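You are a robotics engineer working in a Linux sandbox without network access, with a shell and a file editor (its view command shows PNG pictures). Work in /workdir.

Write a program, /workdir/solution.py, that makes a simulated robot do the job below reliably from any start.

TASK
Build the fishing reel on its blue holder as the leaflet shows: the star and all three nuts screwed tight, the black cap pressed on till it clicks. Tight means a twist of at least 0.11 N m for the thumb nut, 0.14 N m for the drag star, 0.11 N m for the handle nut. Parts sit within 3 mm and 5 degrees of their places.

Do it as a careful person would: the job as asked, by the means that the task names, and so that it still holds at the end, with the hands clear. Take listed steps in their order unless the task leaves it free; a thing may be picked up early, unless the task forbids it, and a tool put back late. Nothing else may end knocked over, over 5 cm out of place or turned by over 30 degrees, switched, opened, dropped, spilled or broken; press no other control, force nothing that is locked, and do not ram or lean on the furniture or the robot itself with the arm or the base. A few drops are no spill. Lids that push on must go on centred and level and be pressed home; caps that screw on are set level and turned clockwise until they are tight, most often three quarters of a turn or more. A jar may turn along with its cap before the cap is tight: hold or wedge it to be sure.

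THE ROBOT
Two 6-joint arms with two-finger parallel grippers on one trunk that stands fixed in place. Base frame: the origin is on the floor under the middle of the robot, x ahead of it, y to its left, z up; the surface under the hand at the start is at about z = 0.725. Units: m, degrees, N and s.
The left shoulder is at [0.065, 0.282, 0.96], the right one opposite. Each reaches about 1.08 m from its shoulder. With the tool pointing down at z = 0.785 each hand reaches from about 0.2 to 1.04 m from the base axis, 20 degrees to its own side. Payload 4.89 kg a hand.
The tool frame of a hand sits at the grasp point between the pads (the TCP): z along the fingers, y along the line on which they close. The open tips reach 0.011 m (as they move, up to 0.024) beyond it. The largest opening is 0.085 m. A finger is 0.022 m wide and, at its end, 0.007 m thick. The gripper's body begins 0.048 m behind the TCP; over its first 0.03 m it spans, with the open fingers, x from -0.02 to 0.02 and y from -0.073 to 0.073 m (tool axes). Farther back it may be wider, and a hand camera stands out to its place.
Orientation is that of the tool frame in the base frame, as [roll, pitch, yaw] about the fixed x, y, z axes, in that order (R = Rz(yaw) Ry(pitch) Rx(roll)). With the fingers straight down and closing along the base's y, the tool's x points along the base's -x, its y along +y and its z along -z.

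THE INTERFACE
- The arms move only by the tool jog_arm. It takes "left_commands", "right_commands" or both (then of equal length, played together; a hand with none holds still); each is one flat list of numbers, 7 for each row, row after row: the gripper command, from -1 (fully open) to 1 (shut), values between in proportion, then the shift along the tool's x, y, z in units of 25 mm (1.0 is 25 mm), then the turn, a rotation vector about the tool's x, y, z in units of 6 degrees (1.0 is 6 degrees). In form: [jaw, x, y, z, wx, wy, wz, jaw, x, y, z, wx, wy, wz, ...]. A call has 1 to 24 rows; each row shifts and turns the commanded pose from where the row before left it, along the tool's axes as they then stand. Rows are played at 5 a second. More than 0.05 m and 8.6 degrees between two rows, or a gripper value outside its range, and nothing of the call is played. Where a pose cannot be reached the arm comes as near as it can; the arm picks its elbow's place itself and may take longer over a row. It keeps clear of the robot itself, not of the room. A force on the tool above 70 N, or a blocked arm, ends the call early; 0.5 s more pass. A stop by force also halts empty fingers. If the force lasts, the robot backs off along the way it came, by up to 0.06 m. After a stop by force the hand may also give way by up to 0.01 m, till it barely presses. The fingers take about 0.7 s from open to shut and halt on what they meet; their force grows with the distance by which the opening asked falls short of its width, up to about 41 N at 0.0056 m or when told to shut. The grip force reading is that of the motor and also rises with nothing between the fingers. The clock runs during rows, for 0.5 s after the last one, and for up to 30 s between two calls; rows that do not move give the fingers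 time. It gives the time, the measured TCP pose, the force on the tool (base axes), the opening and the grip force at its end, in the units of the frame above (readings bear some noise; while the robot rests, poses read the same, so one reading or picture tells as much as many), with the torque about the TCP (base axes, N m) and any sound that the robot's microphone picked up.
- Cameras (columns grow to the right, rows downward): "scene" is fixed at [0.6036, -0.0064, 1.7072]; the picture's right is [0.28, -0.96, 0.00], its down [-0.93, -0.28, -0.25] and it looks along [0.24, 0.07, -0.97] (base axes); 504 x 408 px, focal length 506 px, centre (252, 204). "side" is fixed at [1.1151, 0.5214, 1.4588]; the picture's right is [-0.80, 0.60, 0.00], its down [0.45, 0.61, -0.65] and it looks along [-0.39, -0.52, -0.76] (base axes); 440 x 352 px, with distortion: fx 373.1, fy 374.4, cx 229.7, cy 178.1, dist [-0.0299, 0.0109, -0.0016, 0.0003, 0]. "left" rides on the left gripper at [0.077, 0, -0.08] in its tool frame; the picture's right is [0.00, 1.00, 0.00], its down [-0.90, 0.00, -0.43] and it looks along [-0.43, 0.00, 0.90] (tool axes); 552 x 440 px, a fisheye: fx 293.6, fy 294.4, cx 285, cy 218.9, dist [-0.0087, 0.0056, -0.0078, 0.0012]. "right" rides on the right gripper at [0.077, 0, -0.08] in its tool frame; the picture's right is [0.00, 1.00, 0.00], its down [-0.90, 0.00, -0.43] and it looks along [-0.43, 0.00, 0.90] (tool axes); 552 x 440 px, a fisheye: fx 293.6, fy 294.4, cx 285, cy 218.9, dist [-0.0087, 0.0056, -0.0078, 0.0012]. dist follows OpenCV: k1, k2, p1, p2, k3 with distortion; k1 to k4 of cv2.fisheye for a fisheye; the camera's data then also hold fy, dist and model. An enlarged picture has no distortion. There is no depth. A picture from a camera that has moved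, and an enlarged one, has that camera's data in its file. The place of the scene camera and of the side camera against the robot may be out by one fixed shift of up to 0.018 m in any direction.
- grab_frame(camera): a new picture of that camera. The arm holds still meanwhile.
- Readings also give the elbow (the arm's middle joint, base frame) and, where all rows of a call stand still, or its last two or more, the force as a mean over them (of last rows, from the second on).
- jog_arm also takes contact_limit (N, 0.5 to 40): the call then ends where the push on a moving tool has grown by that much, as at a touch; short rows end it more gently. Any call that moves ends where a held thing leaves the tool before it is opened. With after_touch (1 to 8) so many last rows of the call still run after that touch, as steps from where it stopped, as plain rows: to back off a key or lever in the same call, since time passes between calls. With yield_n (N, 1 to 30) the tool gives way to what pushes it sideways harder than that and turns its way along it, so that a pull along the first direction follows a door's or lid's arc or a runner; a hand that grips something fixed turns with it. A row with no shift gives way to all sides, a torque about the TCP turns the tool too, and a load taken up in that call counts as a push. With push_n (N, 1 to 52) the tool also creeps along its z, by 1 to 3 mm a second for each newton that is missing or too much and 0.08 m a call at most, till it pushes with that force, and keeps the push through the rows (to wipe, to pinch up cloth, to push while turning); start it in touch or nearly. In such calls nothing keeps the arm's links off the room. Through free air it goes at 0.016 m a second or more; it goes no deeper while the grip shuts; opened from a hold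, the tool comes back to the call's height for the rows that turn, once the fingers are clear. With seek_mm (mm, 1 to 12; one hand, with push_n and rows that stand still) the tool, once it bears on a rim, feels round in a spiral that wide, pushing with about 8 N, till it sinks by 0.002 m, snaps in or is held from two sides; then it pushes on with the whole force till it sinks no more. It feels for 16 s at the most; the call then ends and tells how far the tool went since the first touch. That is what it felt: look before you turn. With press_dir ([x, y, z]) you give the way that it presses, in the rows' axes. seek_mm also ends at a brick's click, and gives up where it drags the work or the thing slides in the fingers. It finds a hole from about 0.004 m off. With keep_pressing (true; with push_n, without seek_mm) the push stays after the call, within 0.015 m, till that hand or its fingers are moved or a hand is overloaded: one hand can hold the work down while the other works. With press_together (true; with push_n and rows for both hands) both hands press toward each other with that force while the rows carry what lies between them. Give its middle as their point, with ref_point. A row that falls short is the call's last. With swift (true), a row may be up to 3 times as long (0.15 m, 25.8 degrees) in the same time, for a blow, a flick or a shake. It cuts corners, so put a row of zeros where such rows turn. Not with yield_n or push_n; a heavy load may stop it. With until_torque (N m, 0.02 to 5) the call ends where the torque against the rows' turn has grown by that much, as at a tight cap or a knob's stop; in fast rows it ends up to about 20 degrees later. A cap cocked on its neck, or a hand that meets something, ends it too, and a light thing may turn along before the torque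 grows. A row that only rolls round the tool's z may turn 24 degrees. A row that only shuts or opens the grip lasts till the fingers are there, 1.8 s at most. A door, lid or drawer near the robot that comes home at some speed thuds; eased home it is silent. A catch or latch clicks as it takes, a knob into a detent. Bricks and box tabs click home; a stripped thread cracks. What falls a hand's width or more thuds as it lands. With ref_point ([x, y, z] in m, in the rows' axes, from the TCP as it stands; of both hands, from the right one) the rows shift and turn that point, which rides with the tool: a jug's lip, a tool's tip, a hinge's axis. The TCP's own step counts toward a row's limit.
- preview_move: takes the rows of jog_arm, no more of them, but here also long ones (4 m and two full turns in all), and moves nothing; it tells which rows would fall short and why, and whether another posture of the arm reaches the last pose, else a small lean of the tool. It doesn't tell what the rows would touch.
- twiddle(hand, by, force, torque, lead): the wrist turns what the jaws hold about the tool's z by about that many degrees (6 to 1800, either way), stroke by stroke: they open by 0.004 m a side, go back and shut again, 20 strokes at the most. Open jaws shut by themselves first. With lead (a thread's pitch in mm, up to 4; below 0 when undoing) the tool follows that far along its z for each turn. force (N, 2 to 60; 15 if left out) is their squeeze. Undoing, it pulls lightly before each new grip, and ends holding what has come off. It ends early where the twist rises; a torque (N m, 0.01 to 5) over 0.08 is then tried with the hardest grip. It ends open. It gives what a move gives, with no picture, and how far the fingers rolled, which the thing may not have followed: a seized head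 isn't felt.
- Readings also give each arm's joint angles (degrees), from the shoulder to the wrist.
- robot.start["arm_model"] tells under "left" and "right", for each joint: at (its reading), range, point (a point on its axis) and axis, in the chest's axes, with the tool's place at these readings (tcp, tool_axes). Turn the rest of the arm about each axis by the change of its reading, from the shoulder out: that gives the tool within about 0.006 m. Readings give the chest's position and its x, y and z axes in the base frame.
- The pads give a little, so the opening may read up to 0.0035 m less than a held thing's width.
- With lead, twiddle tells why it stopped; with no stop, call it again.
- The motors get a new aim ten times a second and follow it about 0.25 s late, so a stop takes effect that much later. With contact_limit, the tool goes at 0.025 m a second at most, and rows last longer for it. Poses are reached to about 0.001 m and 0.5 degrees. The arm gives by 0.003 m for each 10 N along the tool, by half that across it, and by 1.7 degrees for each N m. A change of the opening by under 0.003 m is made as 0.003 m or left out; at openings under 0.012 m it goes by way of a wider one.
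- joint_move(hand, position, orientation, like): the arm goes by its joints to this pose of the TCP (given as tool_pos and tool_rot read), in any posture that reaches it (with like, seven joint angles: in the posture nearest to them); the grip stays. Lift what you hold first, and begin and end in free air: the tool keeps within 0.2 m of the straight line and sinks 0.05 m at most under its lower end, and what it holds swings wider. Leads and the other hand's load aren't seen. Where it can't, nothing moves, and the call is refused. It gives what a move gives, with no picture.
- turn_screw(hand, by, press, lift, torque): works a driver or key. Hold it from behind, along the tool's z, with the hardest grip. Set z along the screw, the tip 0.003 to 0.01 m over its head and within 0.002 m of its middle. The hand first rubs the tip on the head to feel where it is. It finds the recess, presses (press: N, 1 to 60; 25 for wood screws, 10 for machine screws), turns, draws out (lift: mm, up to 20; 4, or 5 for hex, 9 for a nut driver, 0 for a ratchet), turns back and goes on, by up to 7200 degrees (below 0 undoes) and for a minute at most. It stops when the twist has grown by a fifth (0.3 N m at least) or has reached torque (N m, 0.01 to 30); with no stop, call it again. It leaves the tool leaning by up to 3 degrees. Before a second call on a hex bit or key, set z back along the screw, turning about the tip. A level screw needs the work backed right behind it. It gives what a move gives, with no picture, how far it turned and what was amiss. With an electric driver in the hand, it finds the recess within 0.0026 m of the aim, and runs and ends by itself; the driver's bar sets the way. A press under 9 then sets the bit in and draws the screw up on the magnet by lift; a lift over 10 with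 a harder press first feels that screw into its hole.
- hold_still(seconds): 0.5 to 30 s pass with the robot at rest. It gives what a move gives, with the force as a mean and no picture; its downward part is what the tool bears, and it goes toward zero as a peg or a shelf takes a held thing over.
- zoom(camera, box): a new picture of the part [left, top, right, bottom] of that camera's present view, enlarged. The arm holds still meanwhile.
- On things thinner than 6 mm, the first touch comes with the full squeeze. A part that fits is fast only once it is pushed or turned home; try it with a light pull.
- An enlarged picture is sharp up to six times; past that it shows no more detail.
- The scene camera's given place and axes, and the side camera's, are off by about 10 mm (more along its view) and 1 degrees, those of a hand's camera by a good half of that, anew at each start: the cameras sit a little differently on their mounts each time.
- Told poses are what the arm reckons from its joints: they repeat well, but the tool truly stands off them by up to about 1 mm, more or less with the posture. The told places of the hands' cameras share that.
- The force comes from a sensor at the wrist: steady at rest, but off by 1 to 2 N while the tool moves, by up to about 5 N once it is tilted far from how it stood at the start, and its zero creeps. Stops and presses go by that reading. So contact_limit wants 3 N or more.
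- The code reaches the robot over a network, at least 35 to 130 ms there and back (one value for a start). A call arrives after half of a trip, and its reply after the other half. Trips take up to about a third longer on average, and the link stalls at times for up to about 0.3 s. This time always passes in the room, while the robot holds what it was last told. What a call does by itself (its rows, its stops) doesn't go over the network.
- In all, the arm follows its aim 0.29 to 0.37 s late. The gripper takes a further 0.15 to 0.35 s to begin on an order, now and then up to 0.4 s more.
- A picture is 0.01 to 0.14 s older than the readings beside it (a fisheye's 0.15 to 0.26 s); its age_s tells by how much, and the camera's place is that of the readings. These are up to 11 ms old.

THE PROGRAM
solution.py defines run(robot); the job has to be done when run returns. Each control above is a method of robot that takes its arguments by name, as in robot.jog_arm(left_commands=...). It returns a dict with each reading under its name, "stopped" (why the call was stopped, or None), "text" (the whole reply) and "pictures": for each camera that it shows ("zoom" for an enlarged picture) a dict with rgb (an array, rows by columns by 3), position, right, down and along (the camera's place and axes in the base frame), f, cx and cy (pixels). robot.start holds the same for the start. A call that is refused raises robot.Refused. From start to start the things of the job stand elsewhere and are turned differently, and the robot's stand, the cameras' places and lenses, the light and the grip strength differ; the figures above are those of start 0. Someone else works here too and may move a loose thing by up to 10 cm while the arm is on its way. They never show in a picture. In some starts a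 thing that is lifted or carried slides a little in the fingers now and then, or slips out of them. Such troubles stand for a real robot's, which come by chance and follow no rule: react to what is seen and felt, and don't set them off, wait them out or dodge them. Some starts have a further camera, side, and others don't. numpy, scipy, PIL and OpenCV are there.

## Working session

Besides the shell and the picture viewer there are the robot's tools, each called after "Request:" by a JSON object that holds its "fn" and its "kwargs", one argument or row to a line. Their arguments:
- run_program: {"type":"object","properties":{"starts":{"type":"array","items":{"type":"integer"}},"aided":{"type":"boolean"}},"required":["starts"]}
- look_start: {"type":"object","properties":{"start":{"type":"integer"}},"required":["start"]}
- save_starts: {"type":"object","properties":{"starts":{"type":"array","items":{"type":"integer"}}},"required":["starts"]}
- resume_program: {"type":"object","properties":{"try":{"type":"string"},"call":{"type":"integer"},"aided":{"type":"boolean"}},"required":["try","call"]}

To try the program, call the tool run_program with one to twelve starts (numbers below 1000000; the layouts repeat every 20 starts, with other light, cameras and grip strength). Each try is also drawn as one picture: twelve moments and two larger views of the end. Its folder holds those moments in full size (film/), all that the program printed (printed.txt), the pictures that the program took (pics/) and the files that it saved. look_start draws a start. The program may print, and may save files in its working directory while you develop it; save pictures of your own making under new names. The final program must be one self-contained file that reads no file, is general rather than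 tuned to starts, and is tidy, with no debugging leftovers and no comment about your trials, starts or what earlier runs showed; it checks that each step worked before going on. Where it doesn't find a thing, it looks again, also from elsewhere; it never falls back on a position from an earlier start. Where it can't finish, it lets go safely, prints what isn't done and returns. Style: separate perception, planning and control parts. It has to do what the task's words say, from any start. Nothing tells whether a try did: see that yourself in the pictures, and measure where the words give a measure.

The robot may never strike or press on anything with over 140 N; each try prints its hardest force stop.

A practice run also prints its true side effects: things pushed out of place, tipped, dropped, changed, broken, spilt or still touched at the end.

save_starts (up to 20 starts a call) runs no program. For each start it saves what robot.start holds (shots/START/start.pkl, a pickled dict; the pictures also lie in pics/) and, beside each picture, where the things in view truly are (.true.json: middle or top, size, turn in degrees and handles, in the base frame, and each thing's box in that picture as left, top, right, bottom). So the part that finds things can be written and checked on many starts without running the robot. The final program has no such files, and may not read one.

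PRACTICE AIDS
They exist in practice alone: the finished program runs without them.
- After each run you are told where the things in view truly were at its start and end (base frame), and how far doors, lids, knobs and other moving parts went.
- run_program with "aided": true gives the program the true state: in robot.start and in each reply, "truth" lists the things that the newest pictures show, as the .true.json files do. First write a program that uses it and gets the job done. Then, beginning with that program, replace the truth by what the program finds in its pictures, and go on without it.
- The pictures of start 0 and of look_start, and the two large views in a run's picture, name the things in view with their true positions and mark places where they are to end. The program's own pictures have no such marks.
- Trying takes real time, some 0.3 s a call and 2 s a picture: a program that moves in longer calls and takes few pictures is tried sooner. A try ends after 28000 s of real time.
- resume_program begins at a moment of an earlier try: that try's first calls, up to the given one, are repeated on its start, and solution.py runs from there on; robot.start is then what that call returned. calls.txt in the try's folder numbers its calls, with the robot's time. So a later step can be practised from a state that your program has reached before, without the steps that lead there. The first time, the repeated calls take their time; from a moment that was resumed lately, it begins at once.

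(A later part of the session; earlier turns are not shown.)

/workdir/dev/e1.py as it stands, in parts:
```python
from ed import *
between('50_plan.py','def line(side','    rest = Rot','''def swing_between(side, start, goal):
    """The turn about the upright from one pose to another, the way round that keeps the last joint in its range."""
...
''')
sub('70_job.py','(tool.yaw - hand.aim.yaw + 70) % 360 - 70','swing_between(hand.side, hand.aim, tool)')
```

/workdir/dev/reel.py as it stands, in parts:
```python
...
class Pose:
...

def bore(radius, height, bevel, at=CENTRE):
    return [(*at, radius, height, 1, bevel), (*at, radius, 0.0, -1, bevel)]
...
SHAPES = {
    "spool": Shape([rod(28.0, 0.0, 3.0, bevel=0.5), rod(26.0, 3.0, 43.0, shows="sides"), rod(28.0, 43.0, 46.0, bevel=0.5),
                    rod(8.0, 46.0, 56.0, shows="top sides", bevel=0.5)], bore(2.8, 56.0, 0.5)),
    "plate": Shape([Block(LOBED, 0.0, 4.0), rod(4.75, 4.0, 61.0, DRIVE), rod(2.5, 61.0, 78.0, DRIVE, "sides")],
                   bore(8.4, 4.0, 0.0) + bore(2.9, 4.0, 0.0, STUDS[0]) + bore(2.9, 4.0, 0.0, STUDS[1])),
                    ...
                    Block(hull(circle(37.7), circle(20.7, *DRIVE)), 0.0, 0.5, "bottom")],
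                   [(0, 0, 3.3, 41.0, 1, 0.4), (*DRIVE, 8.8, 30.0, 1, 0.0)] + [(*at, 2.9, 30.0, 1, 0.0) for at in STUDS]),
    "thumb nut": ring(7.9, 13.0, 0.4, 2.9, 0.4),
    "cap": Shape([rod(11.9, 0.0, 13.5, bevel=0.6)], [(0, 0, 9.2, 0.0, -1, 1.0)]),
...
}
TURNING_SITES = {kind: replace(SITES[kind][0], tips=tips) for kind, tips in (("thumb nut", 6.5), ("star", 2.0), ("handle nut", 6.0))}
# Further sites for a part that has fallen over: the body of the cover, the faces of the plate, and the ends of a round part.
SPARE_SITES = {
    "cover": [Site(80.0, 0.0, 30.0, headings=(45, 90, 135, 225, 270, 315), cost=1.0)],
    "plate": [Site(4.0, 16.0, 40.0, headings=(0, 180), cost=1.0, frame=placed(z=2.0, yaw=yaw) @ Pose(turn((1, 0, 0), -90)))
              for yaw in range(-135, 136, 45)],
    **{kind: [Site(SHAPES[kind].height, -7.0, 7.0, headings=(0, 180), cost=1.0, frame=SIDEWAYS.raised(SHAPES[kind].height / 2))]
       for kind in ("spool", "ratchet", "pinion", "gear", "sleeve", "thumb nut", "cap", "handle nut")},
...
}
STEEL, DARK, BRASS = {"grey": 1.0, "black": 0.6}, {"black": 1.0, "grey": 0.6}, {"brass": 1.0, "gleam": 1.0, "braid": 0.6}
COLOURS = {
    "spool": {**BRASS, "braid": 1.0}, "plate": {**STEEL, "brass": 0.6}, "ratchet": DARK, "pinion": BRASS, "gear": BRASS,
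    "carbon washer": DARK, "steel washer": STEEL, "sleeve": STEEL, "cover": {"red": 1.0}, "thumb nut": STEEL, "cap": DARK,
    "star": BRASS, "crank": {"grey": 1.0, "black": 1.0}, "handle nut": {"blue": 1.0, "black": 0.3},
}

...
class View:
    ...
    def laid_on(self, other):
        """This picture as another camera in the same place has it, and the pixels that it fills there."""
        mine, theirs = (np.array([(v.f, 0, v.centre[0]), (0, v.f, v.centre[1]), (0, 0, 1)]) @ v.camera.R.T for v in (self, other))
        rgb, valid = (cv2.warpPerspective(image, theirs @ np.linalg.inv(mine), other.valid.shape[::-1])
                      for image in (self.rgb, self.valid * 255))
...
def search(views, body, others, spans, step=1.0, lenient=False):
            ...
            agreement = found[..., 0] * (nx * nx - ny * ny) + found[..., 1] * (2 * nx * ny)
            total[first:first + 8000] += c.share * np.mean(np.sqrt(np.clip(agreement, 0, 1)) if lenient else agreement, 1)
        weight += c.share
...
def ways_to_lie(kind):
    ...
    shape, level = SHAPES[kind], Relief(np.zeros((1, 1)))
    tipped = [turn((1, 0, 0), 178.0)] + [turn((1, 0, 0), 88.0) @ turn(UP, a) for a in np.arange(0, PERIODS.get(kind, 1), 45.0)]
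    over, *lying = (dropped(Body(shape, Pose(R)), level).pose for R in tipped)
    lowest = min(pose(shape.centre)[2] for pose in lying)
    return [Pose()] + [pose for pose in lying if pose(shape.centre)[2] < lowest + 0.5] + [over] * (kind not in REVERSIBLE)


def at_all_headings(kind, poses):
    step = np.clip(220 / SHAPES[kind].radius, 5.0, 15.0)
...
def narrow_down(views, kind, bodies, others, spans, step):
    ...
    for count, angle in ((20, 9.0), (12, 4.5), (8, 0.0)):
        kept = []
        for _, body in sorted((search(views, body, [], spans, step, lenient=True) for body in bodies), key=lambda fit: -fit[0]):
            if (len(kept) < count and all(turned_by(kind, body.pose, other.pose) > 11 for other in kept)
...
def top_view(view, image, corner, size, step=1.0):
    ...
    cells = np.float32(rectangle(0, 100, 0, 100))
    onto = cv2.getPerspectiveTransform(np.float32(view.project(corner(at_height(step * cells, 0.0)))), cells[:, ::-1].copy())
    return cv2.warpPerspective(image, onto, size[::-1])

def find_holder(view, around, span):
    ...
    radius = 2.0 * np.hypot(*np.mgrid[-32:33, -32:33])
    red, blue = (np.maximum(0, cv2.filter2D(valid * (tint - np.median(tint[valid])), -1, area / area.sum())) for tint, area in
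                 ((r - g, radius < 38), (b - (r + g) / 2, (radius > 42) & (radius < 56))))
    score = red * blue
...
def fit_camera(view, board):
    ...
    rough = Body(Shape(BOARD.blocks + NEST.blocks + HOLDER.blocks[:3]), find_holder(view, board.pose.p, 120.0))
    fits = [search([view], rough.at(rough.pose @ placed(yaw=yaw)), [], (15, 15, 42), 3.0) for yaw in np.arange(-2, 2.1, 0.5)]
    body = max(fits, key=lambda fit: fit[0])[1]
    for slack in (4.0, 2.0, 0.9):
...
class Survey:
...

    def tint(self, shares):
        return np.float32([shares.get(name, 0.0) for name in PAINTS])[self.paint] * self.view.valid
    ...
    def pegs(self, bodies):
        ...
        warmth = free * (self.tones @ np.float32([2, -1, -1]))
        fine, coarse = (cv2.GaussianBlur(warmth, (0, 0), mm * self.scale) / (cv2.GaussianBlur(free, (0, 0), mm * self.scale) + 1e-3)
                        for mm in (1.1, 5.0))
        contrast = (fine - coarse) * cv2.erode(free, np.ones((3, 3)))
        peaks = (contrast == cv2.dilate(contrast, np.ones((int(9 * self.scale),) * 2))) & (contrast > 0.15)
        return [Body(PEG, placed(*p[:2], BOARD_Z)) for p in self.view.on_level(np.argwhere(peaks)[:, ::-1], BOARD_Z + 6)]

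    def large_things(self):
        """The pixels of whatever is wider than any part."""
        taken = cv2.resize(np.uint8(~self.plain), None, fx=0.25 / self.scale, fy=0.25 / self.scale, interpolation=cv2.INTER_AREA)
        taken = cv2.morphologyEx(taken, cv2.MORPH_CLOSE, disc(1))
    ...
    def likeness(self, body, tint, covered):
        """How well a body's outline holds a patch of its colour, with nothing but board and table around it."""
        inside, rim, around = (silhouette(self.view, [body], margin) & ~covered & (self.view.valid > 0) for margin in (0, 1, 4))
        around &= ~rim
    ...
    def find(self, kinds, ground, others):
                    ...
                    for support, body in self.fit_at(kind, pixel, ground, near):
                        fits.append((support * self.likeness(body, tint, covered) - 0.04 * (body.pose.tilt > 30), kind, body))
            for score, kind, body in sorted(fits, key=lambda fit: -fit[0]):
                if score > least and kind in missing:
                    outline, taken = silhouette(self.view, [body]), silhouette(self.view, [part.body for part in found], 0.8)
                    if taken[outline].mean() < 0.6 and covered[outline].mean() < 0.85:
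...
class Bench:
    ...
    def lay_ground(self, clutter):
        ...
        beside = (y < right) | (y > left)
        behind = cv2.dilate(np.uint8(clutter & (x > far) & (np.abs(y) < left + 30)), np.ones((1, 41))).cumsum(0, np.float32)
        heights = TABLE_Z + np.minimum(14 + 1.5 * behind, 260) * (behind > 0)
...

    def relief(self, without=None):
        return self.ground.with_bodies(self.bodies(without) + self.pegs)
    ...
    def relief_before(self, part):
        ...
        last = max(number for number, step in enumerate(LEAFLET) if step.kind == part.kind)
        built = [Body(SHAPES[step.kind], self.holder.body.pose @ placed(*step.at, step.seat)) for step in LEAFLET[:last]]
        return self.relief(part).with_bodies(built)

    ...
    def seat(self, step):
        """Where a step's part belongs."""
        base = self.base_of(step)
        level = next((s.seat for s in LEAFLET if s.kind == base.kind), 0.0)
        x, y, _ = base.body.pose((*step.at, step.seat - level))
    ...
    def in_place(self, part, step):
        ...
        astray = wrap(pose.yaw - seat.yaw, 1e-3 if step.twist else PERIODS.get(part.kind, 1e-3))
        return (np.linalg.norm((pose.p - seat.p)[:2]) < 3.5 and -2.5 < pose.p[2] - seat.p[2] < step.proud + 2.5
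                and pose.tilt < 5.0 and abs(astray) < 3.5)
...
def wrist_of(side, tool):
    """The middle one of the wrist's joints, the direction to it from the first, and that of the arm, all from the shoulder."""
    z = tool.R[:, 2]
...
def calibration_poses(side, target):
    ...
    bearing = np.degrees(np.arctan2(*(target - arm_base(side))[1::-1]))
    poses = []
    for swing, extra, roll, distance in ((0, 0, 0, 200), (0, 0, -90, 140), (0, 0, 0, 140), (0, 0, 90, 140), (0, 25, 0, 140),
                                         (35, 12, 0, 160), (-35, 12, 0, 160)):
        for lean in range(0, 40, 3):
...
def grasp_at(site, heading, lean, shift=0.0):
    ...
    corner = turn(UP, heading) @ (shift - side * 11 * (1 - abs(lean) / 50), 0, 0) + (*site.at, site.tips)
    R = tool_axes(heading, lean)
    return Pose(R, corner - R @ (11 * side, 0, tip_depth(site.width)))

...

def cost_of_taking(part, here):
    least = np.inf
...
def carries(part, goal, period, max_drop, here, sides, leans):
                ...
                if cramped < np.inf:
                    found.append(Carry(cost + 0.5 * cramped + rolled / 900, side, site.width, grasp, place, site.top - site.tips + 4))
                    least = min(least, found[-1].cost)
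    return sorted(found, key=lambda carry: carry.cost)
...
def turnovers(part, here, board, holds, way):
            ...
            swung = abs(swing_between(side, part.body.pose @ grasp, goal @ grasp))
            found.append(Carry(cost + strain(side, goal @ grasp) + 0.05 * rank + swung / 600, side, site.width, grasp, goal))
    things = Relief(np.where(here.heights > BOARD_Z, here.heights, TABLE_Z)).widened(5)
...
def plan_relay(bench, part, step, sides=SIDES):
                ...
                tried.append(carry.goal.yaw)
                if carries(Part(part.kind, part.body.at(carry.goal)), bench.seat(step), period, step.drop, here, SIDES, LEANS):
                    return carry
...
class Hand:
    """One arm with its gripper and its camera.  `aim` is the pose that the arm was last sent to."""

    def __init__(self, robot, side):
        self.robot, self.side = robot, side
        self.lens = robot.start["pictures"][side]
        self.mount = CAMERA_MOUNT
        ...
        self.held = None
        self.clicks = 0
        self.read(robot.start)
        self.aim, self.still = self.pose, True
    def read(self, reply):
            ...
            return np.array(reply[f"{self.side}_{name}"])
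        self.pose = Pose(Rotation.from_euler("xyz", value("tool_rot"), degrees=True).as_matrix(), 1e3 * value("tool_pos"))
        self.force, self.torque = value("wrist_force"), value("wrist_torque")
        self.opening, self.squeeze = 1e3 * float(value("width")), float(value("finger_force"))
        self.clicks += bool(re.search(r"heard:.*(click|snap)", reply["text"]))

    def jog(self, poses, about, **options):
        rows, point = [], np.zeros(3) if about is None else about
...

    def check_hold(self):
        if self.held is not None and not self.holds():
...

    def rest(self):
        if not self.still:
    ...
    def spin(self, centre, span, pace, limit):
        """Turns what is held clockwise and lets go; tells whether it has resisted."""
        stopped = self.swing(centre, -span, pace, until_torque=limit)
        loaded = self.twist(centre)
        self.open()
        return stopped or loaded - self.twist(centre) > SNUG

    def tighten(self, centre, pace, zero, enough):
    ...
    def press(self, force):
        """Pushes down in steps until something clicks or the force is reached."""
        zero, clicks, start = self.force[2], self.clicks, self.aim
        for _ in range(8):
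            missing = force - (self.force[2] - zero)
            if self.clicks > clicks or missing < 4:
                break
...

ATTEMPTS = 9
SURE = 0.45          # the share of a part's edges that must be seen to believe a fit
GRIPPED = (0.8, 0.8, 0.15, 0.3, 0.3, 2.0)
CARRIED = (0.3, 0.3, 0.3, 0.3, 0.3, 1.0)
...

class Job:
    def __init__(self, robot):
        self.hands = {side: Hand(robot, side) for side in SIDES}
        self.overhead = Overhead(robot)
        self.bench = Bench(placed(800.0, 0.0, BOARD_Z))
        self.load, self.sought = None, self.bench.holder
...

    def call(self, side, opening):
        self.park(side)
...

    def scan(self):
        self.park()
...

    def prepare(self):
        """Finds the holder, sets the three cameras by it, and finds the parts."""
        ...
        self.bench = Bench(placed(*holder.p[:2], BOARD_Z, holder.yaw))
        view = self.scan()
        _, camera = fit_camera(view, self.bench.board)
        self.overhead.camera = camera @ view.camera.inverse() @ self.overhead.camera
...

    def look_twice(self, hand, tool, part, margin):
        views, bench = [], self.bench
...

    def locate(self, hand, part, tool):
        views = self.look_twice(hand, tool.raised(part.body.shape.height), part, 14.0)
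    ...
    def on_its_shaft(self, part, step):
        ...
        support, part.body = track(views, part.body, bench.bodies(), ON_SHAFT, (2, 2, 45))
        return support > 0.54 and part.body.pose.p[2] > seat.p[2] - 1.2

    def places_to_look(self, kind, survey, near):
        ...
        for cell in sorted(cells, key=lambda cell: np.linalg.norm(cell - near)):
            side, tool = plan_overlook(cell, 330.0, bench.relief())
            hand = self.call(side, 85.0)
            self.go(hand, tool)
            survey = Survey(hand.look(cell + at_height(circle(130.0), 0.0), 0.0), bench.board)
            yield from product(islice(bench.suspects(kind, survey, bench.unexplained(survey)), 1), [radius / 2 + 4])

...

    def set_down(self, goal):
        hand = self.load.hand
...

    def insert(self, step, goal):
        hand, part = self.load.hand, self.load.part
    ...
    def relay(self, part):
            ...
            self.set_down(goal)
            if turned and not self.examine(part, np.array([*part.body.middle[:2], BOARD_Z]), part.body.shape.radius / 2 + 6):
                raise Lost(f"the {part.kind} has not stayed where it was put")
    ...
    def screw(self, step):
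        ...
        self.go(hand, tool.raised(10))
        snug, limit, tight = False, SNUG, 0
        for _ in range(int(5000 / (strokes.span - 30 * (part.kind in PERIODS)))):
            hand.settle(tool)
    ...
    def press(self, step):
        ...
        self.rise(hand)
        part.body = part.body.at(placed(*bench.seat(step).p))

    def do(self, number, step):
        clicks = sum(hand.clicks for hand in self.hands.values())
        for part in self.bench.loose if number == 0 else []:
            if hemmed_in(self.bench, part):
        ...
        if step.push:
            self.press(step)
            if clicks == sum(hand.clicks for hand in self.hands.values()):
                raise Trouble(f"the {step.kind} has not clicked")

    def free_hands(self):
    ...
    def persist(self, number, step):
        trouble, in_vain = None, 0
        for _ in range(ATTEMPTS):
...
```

```bash
cd /workdir/dev; cat > /tmp/e3.py <<'E'
from ed import *
# ---- robustness
sub('60_control.py','''        stopped = self.swing(centre, -span, pace, until_torque=limit)
        loaded''','''        stopped = self.swing(centre, -span, pace, until_torque=limit)
        if stopped:
            self.jog([self.aim], None)     # the arm has overshot and is still on its way back
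            self.aim = self.pose
        loaded''')
sub('60_control.py','''        self.clicks = 0
''','''        self.clicked = False
''')
sub('60_control.py','''self.clicks += bool(''','''self.clicked |= bool(''')
sub('60_control.py','''        zero, clicks, start = self.force[2], self.clicks, self.aim''','''        zero, start = self.force[2], self.aim''')
sub('60_control.py','''if self.clicks > clicks or missing < 4:''','''if self.clicked or missing < 4:''')
sub('45_bench.py','''-2.5 < pose.p[2] - seat.p[2] < step.proud + 2.5''','''-3.5 < pose.p[2] - seat.p[2] < step.proud + 2.5''')
sub('70_job.py','''        return support > 0.54 and part.body.pose.p[2] > seat.p[2] - 1.2''','''        return support > 0.54 and part.body.pose.p[2] > seat.p[2] - min(3.5, 0.67 * part.body.shape.height)''')
sub('70_job.py','''        part.body = part.body.at(placed(*bench.seat(step).p))

    def do(self, number, step):
        clicks = sum(hand.clicks for hand in self.hands.values())
''','''        if not any(hand.clicked for hand in self.hands.values()):
            raise Trouble(f"the {part.kind} has not clicked")
        part.body = part.body.at(placed(*bench.seat(step).p))

    def do(self, number, step):
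        """Does what is left of a step; before the first, clears the parts that the reel would hem in."""
''')
sub('70_job.py','''            self.press(step)
            if clicks == sum(hand.clicks for hand in self.hands.values()):
                raise Trouble(f"the {step.kind} has not clicked")
''','''            self.press(step)

    # -- coping with trouble
''')
sub('70_job.py','''        trouble, in_vain = None, 0
''','''        """Tries a step until it has worked, putting back what is held and searching for what is lost in between."""
        trouble, in_vain = None, 0
        for hand in self.hands.values():
            hand.clicked = False
''')
sub('70_job.py','''        except Trouble as trouble:
            print(f"Stopped''','''        except Exception as trouble:     # whatever it was, the hands must still let go
            print(f"Stopped''')
sub('70_job.py','''ATTEMPTS = 9
''','''AHEAD = np.array([800.0, 0.0, BOARD_Z])     # the middle of the area in which the holder is looked for
ATTEMPTS = 9
''')
sub('70_job.py','''GRIPPED = (''','''# How far a part may be from where it is expected: along x, y and z, and about them.
GRIPPED = (''')
sub('70_job.py','''class Job:
''','''class Job:
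    """Leads the hands through the leaflet.  `load` is the part in a hand, and `sought` the one last gone for."""

''')
sub('70_job.py','Bench(placed(800.0, 0.0, BOARD_Z))','Bench(placed(*AHEAD))')
between('70_job.py','    def prepare(self):','        view = self.scan()\n        _, camera','''    def overlook(self, point, radius):
        """A hand's view of the table around a point."""
        side, tool = plan_overlook(point, 330.0, self.bench.relief())
        hand = self.call(side, 85.0)
        self.go(hand, tool)
        return hand.look(point + at_height(circle(radius), 0.0), 0.0)

    def places_of_holder(self):
        """Where the holder seems to be: as the view from above has it, then as the hands' do."""
        self.park()
        yield find_holder(self.overhead.glance(), AHEAD, 400.0)
        for cell in AHEAD + np.outer((0, 1, -1), (0.0, 200.0, 0.0)):
            yield find_holder(self.overlook(cell, 200.0), cell, 180.0)

    def measure_holder(self):
        """The holder's pose, as the cameras of both hands have it."""
        for rough in self.places_of_holder():
            self.bench = Bench(rough)
            with suppress(Trouble):
                left, right = [self.calibrate(self.call(side, 85.0)) for side in SIDES]
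                return left.toward(right, 0.5)
        raise Trouble("the holder is not to be found")

    def prepare(self):
        """Finds the holder, sets the three cameras by it, and finds the parts."""
        holder = self.measure_holder()
        self.bench = Bench(placed(*holder.p[:2], BOARD_Z, holder.yaw))
''')
sub('70_job.py','''            side, tool = plan_overlook(cell, 330.0, bench.relief())
            hand = self.call(side, 85.0)
            self.go(hand, tool)
            survey = Survey(hand.look(cell + at_height(circle(130.0), 0.0), 0.0), bench.board)
''','''            survey = Survey(self.overlook(cell, 130.0), bench.board)
''')
# ---- tidying
sub('20_shapes.py','''    "spool": Shape([rod(28.0, 0.0, 3.0, bevel=0.5), rod(26.0, 3.0, 43.0, shows="sides"), rod(28.0, 43.0, 46.0, bevel=0.5),
                    rod(8.0, 46.0, 56.0, shows="top sides", bevel=0.5)], bore(2.8, 56.0, 0.5)),''','''    "spool": Shape([rod(28.0, 0.0, 3.0, bevel=0.5), rod(26.0, 3.0, 43.0, shows="sides"),
                    rod(28.0, 43.0, 46.0, bevel=0.5), rod(8.0, 46.0, 56.0, shows="top sides", bevel=0.5)],
                   bore(2.8, 56.0, 0.5)),''')
sub('20_shapes.py','''(*DRIVE, 8.8, 30.0, 1, 0.0)] + [(*at''','''(*DRIVE, 8.8, 30.0, 1, 0.0)]
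                   + [(*at''')
sub('25_steps.py','''TURNING_SITES = {kind: replace(SITES[kind][0], tips=tips) for kind''','''TURNING_SITES = {kind: replace(SITES[kind][0], tips=tips)
                 for kind''')
sub('25_steps.py','''# Further sites for a part that has fallen over: the body of the cover, the faces of the plate, and the ends of a round part.''','''# Further sites for a part that has fallen over: the cover's body, the plate's faces, and the ends of a round part.''')
sub('25_steps.py','''cost=1.0, frame=placed(z=2.0''','''cost=1.0,
                   frame=placed(z=2.0''')
sub('25_steps.py','''cost=1.0, frame=SIDEWAYS''','''cost=1.0,
                   frame=SIDEWAYS''')
sub('25_steps.py','''STEEL, DARK, BRASS = {"grey": 1.0, "black": 0.6}, {"black": 1.0, "grey": 0.6}, {"brass": 1.0, "gleam": 1.0, "braid": 0.6}''','''STEEL = {"grey": 1.0, "black": 0.6}
DARK = {"black": 1.0, "grey": 0.6}
BRASS = {"brass": 1.0, "gleam": 1.0, "braid": 0.6}''')
between('25_steps.py','    "spool": {**BRASS','\n}','''    "spool": {**BRASS, "braid": 1.0}, "plate": {**STEEL, "brass": 0.6}, "ratchet": DARK, "pinion": BRASS,
    "gear": BRASS, "carbon washer": DARK, "steel washer": STEEL, "sleeve": STEEL, "cover": {"red": 1.0},
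    "thumb nut": STEEL, "cap": DARK, "star": BRASS, "crank": {"grey": 1.0, "black": 1.0},
    "handle nut": {"blue": 1.0, "black": 0.3},''')
sub('30_fit.py','''@ v.camera.R.T for v in (self, other))''','''@ v.camera.R.T
                        for v in (self, other))''')
sub('30_fit.py','''            total[first:first + 8000] += c.share * np.mean(np.sqrt(np.clip(agreement, 0, 1)) if lenient else agreement, 1)''','''            if lenient:
                agreement = np.sqrt(np.clip(agreement, 0, 1))
            total[first:first + 8000] += c.share * agreement.mean(1)''')
sub('37_anyhow.py','''    tipped = [turn((1, 0, 0), 178.0)] + [turn((1, 0, 0), 88.0) @ turn(UP, a) for a in np.arange(0, PERIODS.get(kind, 1), 45.0)]''','''    rolls = np.arange(0, PERIODS.get(kind, 1), 45.0)
    tipped = [turn((1, 0, 0), 178.0)] + [turn((1, 0, 0), 88.0) @ turn(UP, roll) for roll in rolls]''')
sub('37_anyhow.py','''    return [Pose()] + [pose for pose in lying if pose(shape.centre)[2] < lowest + 0.5] + [over] * (kind not in REVERSIBLE)''','''    lying = [pose for pose in lying if pose(shape.centre)[2] < lowest + 0.5]
    return [Pose(), *lying] if kind in REVERSIBLE else [Pose(), *lying, over]''')
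sub('37_anyhow.py','''        kept = []
        for _, body in sorted((search(views, body, [], spans, step, lenient=True) for body in bodies), key=lambda fit: -fit[0]):''','''        kept, fits = [], [search(views, body, [], spans, step, lenient=True) for body in bodies]
        for _, body in sorted(fits, key=lambda fit: -fit[0]):''')
sub('40_survey.py','''    onto = cv2.getPerspectiveTransform(np.float32(view.project(corner(at_height(step * cells, 0.0)))), cells[:, ::-1].copy())
    return cv2.warpPerspective(image, onto, size[::-1])''','''    pixels = np.float32(view.project(corner(at_height(step * cells, 0.0))))
    return cv2.warpPerspective(image, cv2.getPerspectiveTransform(pixels, cells[:, ::-1].copy()), size[::-1])''')
sub('40_survey.py',''' for tint, area in
                 ((r - g''','''
                 for tint, area in ((r - g''')
sub('40_survey.py','''(15, 15, 42), 3.0) for yaw''','''(15, 15, 42), 3.0)
            for yaw''')
sub('40_survey.py','''        fine, coarse = (cv2.GaussianBlur(warmth, (0, 0), mm * self.scale) / (cv2.GaussianBlur(free, (0, 0), mm * self.scale) + 1e-3)
                        for mm in (1.1, 5.0))''','''        fine, coarse = (cv2.GaussianBlur(warmth, (0, 0), blur) / (cv2.GaussianBlur(free, (0, 0), blur) + 1e-3)
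                        for blur in (1.1 * self.scale, 5.0 * self.scale))''')
sub('40_survey.py','''        return [Body(PEG, placed(*p[:2], BOARD_Z)) for p in self.view.on_level(np.argwhere(peaks)[:, ::-1], BOARD_Z + 6)]''','''        tops = self.view.on_level(np.argwhere(peaks)[:, ::-1], BOARD_Z + 6)
        return [Body(PEG, placed(*top[:2], BOARD_Z)) for top in tops]''')
sub('40_survey.py','''        taken = cv2.resize(np.uint8(~self.plain), None, fx=0.25 / self.scale, fy=0.25 / self.scale, interpolation''','''        shrink = 0.25 / self.scale
        taken = cv2.resize(np.uint8(~self.plain), None, fx=shrink, fy=shrink, interpolation''')
sub('40_survey.py','''        inside, rim, around = (silhouette(self.view, [body], margin) & ~covered & (self.view.valid > 0) for margin in (0, 1, 4))''','''        seen = ~covered & (self.view.valid > 0)
        inside, rim, around = (silhouette(self.view, [body], margin) & seen for margin in (0, 1, 4))''')
sub('40_survey.py','''                        fits.append((support * self.likeness(body, tint, covered) - 0.04 * (body.pose.tilt > 30), kind, body))''','''                        score = support * self.likeness(body, tint, covered) - 0.04 * (body.pose.tilt > 30)
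                        fits.append((score, kind, body))''')
sub('40_survey.py','''                    outline, taken = silhouette(self.view, [body]), silhouette(self.view, [part.body for part in found], 0.8)''','''                    outline = silhouette(self.view, [body])
                    taken = silhouette(self.view, [part.body for part in found], 0.8)''')
sub('45_bench.py','''        behind = cv2.dilate(np.uint8(clutter & (x > far) & (np.abs(y) < left + 30)), np.ones((1, 41))).cumsum(0, np.float32)''','''        leaflet = np.uint8(clutter & (x > far) & (np.abs(y) < left + 30))
        behind = cv2.dilate(leaflet, np.ones((1, 41))).cumsum(0, np.float32)''')
sub('45_bench.py','''placed(*step.at, step.seat)) for step in LEAFLET[:last]]''','''placed(*step.at, step.seat))
                 for step in LEAFLET[:last]]''')
sub('45_bench.py','''        base = self.base_of(step)
        support, holder = track(views, self.holder.body, self.bodies(self.holder), (1.5, 1.5, 0.7, 0.1, 0.1, 1.0), (5, 5, 0))''','''        """Corrects the poses of the holder and of the part that takes a step's; returns the support of the fit."""
        base, doubt = self.base_of(step), (1.5, 1.5, 0.7, 0.1, 0.1, 1.0)
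        support, holder = track(views, self.holder.body, self.bodies(self.holder), doubt, (5, 5, 0))''')
sub('50_plan.py','''"""The middle one of the wrist's joints, the direction to it from the first, and that of the arm, all from the shoulder."""''','''"""The wrist's middle joint as seen from the shoulder, the direction of the link to it, and that of the arm."""''')
sub('50_plan.py','''    poses = []
    for swing, extra, roll, distance in ((0, 0, 0, 200), (0, 0, -90, 140), (0, 0, 0, 140), (0, 0, 90, 140), (0, 25, 0, 140),
                                         (35, 12, 0, 160), (-35, 12, 0, 160)):''','''    poses = []
    for swing, extra, roll, distance in ((0, 0, 0, 200), (0, 0, -90, 140), (0, 0, 0, 140), (0, 0, 90, 140),
                                         (0, 25, 0, 140), (35, 12, 0, 160), (-35, 12, 0, 160)):''')
sub('50_plan.py','''                    found.append(Carry(cost + 0.5 * cramped + rolled / 900, side, site.width, grasp, place, site.top - site.tips + 4))
                    least = min(least, found[-1].cost)''','''                    cost += 0.5 * cramped + rolled / 900
                    found.append(Carry(cost, side, site.width, grasp, place, site.top - site.tips + 4))
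                    least = min(least, cost)''')
sub('50_plan.py','''            R = tool_axes(heading, lean)
            tool = pose @ site.frame @ Pose(R, (*site.at, (site.low + site.top) / 2) - (tip_depth(site.width) - 9) * R[:, 2])''','''            R, middle = tool_axes(heading, lean), (*site.at, (site.low + site.top) / 2)
            tool = pose @ site.frame @ Pose(R, middle - (tip_depth(site.width) - 9) * R[:, 2])''')
sub('50_plan.py','''            found.append(Carry(cost + strain(side, goal @ grasp) + 0.05 * rank + swung / 600, side, site.width, grasp, goal))''','''            effort = strain(side, goal @ grasp) + 0.05 * rank + swung / 600
            found.append(Carry(cost + effort, side, site.width, grasp, goal))''')
sub('50_plan.py','''                if carries(Part(part.kind, part.body.at(carry.goal)), bench.seat(step), period, step.drop, here, SIDES, LEANS):''','''                moved = Part(part.kind, part.body.at(carry.goal))
                if carries(moved, bench.seat(step), period, step.drop, here, SIDES, LEANS):''')
sub('60_control.py','''        self.pose = Pose(Rotation.from_euler("xyz", value("tool_rot"), degrees=True).as_matrix(), 1e3 * value("tool_pos"))''','''        axes = Rotation.from_euler("xyz", value("tool_rot"), degrees=True).as_matrix()
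        self.pose = Pose(axes, 1e3 * value("tool_pos"))''')
sub('70_job.py','''            if turned and not self.examine(part, np.array([*part.body.middle[:2], BOARD_Z]), part.body.shape.radius / 2 + 6):''','''            foot = np.array([*part.body.middle[:2], BOARD_Z])
            if turned and not self.examine(part, foot, part.body.shape.radius / 2 + 6):''')
# ---- docstrings
def doc(f,head,text):
    ind=' '*(len(head)-len(head.lstrip())+4); sub(f,head+'\n',head+'\n'+ind+'"""'+text+'"""\n')
doc('70_job.py','    def call(self, side, opening):','Gets one hand ready, with the other out of the way.')
doc('70_job.py','    def scan(self):','A sharp view of the board and the table around it.')
doc('70_job.py','    def look_twice(self, hand, tool, part, margin):','Two views of a part from around a tool pose.')
doc('70_job.py','    def locate(self, hand, part, tool):','Measures a loose part from above the tool pose in which it is to be taken.')
doc('70_job.py','    def set_down(self, goal):','Puts the load on the board and lets go of it.')
doc('70_job.py','    def insert(self, step, goal):','Threads the load on its shaft; returns the goal, turned as the part has gone on.')
doc('60_control.py','    def jog(self, poses, about, **options):','One call that moves through poses; `about` is the point of the tool that is kept on its way.')
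doc('60_control.py','    def check_hold(self):','Raises a trouble if the fingers have lost their hold.')
doc('60_control.py','    def rest(self):','Waits for the arm to stand still.')
doc('50_plan.py','def cost_of_taking(part, here):','The cost of the best grasp on a part.')
doc('45_bench.py','    def relief(self, without=None):','The heights of all that is known, or of all but one part.')
doc('37_anyhow.py','def at_all_headings(kind, poses):','Poses of a part, each turned about the upright in small steps.')
doc('40_survey.py','    def tint(self, shares):','How much each pixel looks like a mix of paints.')
doc('20_shapes.py','def bore(radius, height, bevel, at=CENTRE):','The two mouths of a hole that goes right through.')
sub('70_job.py','''        snug, limit, tight = False, SNUG, 0
''','''        snug, limit, tight = False, SNUG, 0     # a false alarm raises the limit for the next few strokes
''')
sub('60_control.py','''    """One arm with its gripper and its camera.  `aim` is the pose that the arm was last sent to."""''','''    """One arm with its gripper and its camera.

    `aim` is the pose that the arm was last sent to, `asked` the opening that the fingers were, and `held`
    the width of what they hold.
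    """''')
E
PYTHONPATH=. python3 /tmp/e3.py; sh build.sh; awk 'length($0)>120{print FILENAME":"FNR": "$0}' ../src/*.py | cut -c1-175; python3 - <<'E'
import ast,re,collections
s=open('/workdir/dev/reel.py').read(); t=ast.parse(s)
names=[]
for n in ast.walk(t):
    if isinstance(n,(ast.FunctionDef,ast.ClassDef)): names.append(n.name)
    if isinstance(n,ast.ImportFrom): names+=[a.name for a in n.names]
for n in t.body:
    if isinstance(n,ast.Assign): names+=[x.id for x in ast.walk(n.targets[0]) if isinstance(x,ast.Name)]
used=collections.Counter(x.id for x in ast.walk(t) if isinstance(x,ast.Name) and isinstance(x.ctx,ast.Load))+collections.Counter(x.attr for x in ast.walk(t) if isinstance(x,ast.Attribute) and isinstance(x.ctx,ast.Load))
print('unused',[n for n in names if not used[n] and not n.startswith('__')])
for f in ast.walk(t):
    if isinstance(f,ast.FunctionDef):
        st={x.id for x in ast.walk(f) if isinstance(x,ast.Name) and isinstance(x.ctx,ast.Store)}|{a.arg for a in f.args.args}; ld={x.id for x in ast.walk(f) if isinstance(x,ast.Name) and isinstance(x.ctx,ast.Load)}
        if st-ld-{'_','self'}: print(f.name,st-ld-{'_','self'})
print(len(s.split('\n')))
E
```

```text
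unused []
2260
```

```bash
cd /workdir; for f in runs/01[89]*/log.txt runs/02*/log.txt; do grep -B3 "## Step.*\(nothing is between\|shifted in\)" $f | grep -v "zoom\|track" | awk -v f=${f:5:13} '/^ *[0-9]+ t/{l[++n]=$5" "$6" "$7" "$8} /## Step/{print f, $4,$5,"|",l[n-1]; n=0}'; done; grep -h "## SLID" runs/02*/log.txt | wc -l; ls -d runs/02[0235]* | wc -l
```

```text
018_start10/l handle nut: | jog2 p[799.1 -21.7 941.2]
018_start18/l plate: nothing | jog16 p[791.7 -23.3 926.8]
018_start18/l thumb nut: | jog10 p[708.1 -51.1 880.3]
018_start3/lo spool: nothing | jog9 p[788.0 -85.5 913.4]
018_start9/lo crank: nothing | jog17 p[780.8 -131.8 820.8]
020_start47/l star: the | jog15 p[890.1 -124.0 883.5]
020_start47/l star: the | jog15 p[889.9 -124.0 883.0]
020_start47/l star: the | jog15 p[889.9 -122.3 883.1]
020_start47/l star: the | jog15 p[889.9 -124.7 883.1]
020_start47/l star: the | jog15 p[889.8 -123.9 882.7]
020_start47/l star: the | jog15 p[889.8 -123.7 882.1]
020_start47/l star: the | jog15 p[890.1 -124.8 882.8]
020_start47/l star: the | jog15 p[889.7 -122.6 882.6]
020_start47/l star: the | jog15 p[889.8 -123.9 882.8]
020_start51/l cover: nothing | jog7 p[859.0 -244.5 811.7]
020_start54/l spool: nothing | jog9 p[904.7 78.6 914.3]
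020_start59/l pinion: nothing | jog1 p[875.0 77.3 764.8]
022_start83/l gear: nothing | jog17 p[772.3 51.1 784.5]
023_start101/ cover: nothing | jog12 p[827.8 -81.5 952.7]
023_start116/ spool: the | jog7 p[928.3 50.7 808.0]
025_start137/ crank: nothing | jog7 p[807.5 -410.0 781.0]
23
40
```

```bash
cd /workdir; ls; ls dev src; wc -l src/* dev/reel.py solution.py
```

```text
dev
pics
runs
shots
solution.py
src
src_bak_ctx10
src_bak_ctx4
src_bak_ctx5
src_bak_ctx6
src_bak_ctx9
start0
tmp
dev:
__pycache__
build.sh
cal1.py
ctl0.py
dims.py
drops.py
e1.py
ed.py
exp1.py
exp2.py
exp3.py
exp4.py
exp5.py
exp6.py
exp7.py
exp8.py
explib.py
fit2.py
fitshape.py
harness.py
mkdev.py
mont.py
peaks.py
reel.py
solution_023.py
solution_025.py
st1.py
strokes.py
strokes.sh
t_any.py
t_fake.py
t_plan.py
t_ps.py
t_ps2.py
t_r2.py
t_right.py
t_sleeve.py
t_spot.py
t_stray.py
t_survey.py
t_sv.py
t_sv2.py
t_sv3.py
t_tz.py
tri0.py
v1.py
vis.py

src:
00_head.py
10_solids.py
20_shapes.py
25_steps.py
30_fit.py
35_track.py
37_anyhow.py
40_survey.py
45_bench.py
50_plan.py
60_control.py
70_job.py
    94 src/00_head.py
   209 src/10_solids.py
   100 src/20_shapes.py
   114 src/25_steps.py
   178 src/30_fit.py
    33 src/35_track.py
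    75 src/37_anyhow.py
   166 src/40_survey.py
   145 src/45_bench.py
   428 src/50_plan.py
   249 src/60_control.py
   468 src/70_job.py
  2259 dev/reel.py
  2334 solution.py
  6852 total
# NOTES (dev)
Leaflet order: 1 frame (already on holder) 2 spool 3 drive plate (shaft toward -y, studs at +-x) 4 ratchet (drive shaft)+pinion (centre shaft)
5 main gear 6 carbon 7 steel 8 carbon 9 steel washer 10 sleeve 11 cover 12 two thumb nuts 13 black cap (click) 14 star (screw) 15 crank 16 blue nut.
Leaflet 'from above': crank drawn along y (same dir as centre->drive shaft).
Truth lists do not include the blue nut or the holder. Board top z=0.737, table 0.725. Board offset varies in 0.05 steps, never turned.
Fixed on pegs: plate, gear, ratchet, washers, star. Others are scattered (may be on table or tilted over the board edge), or on their own peg.
```

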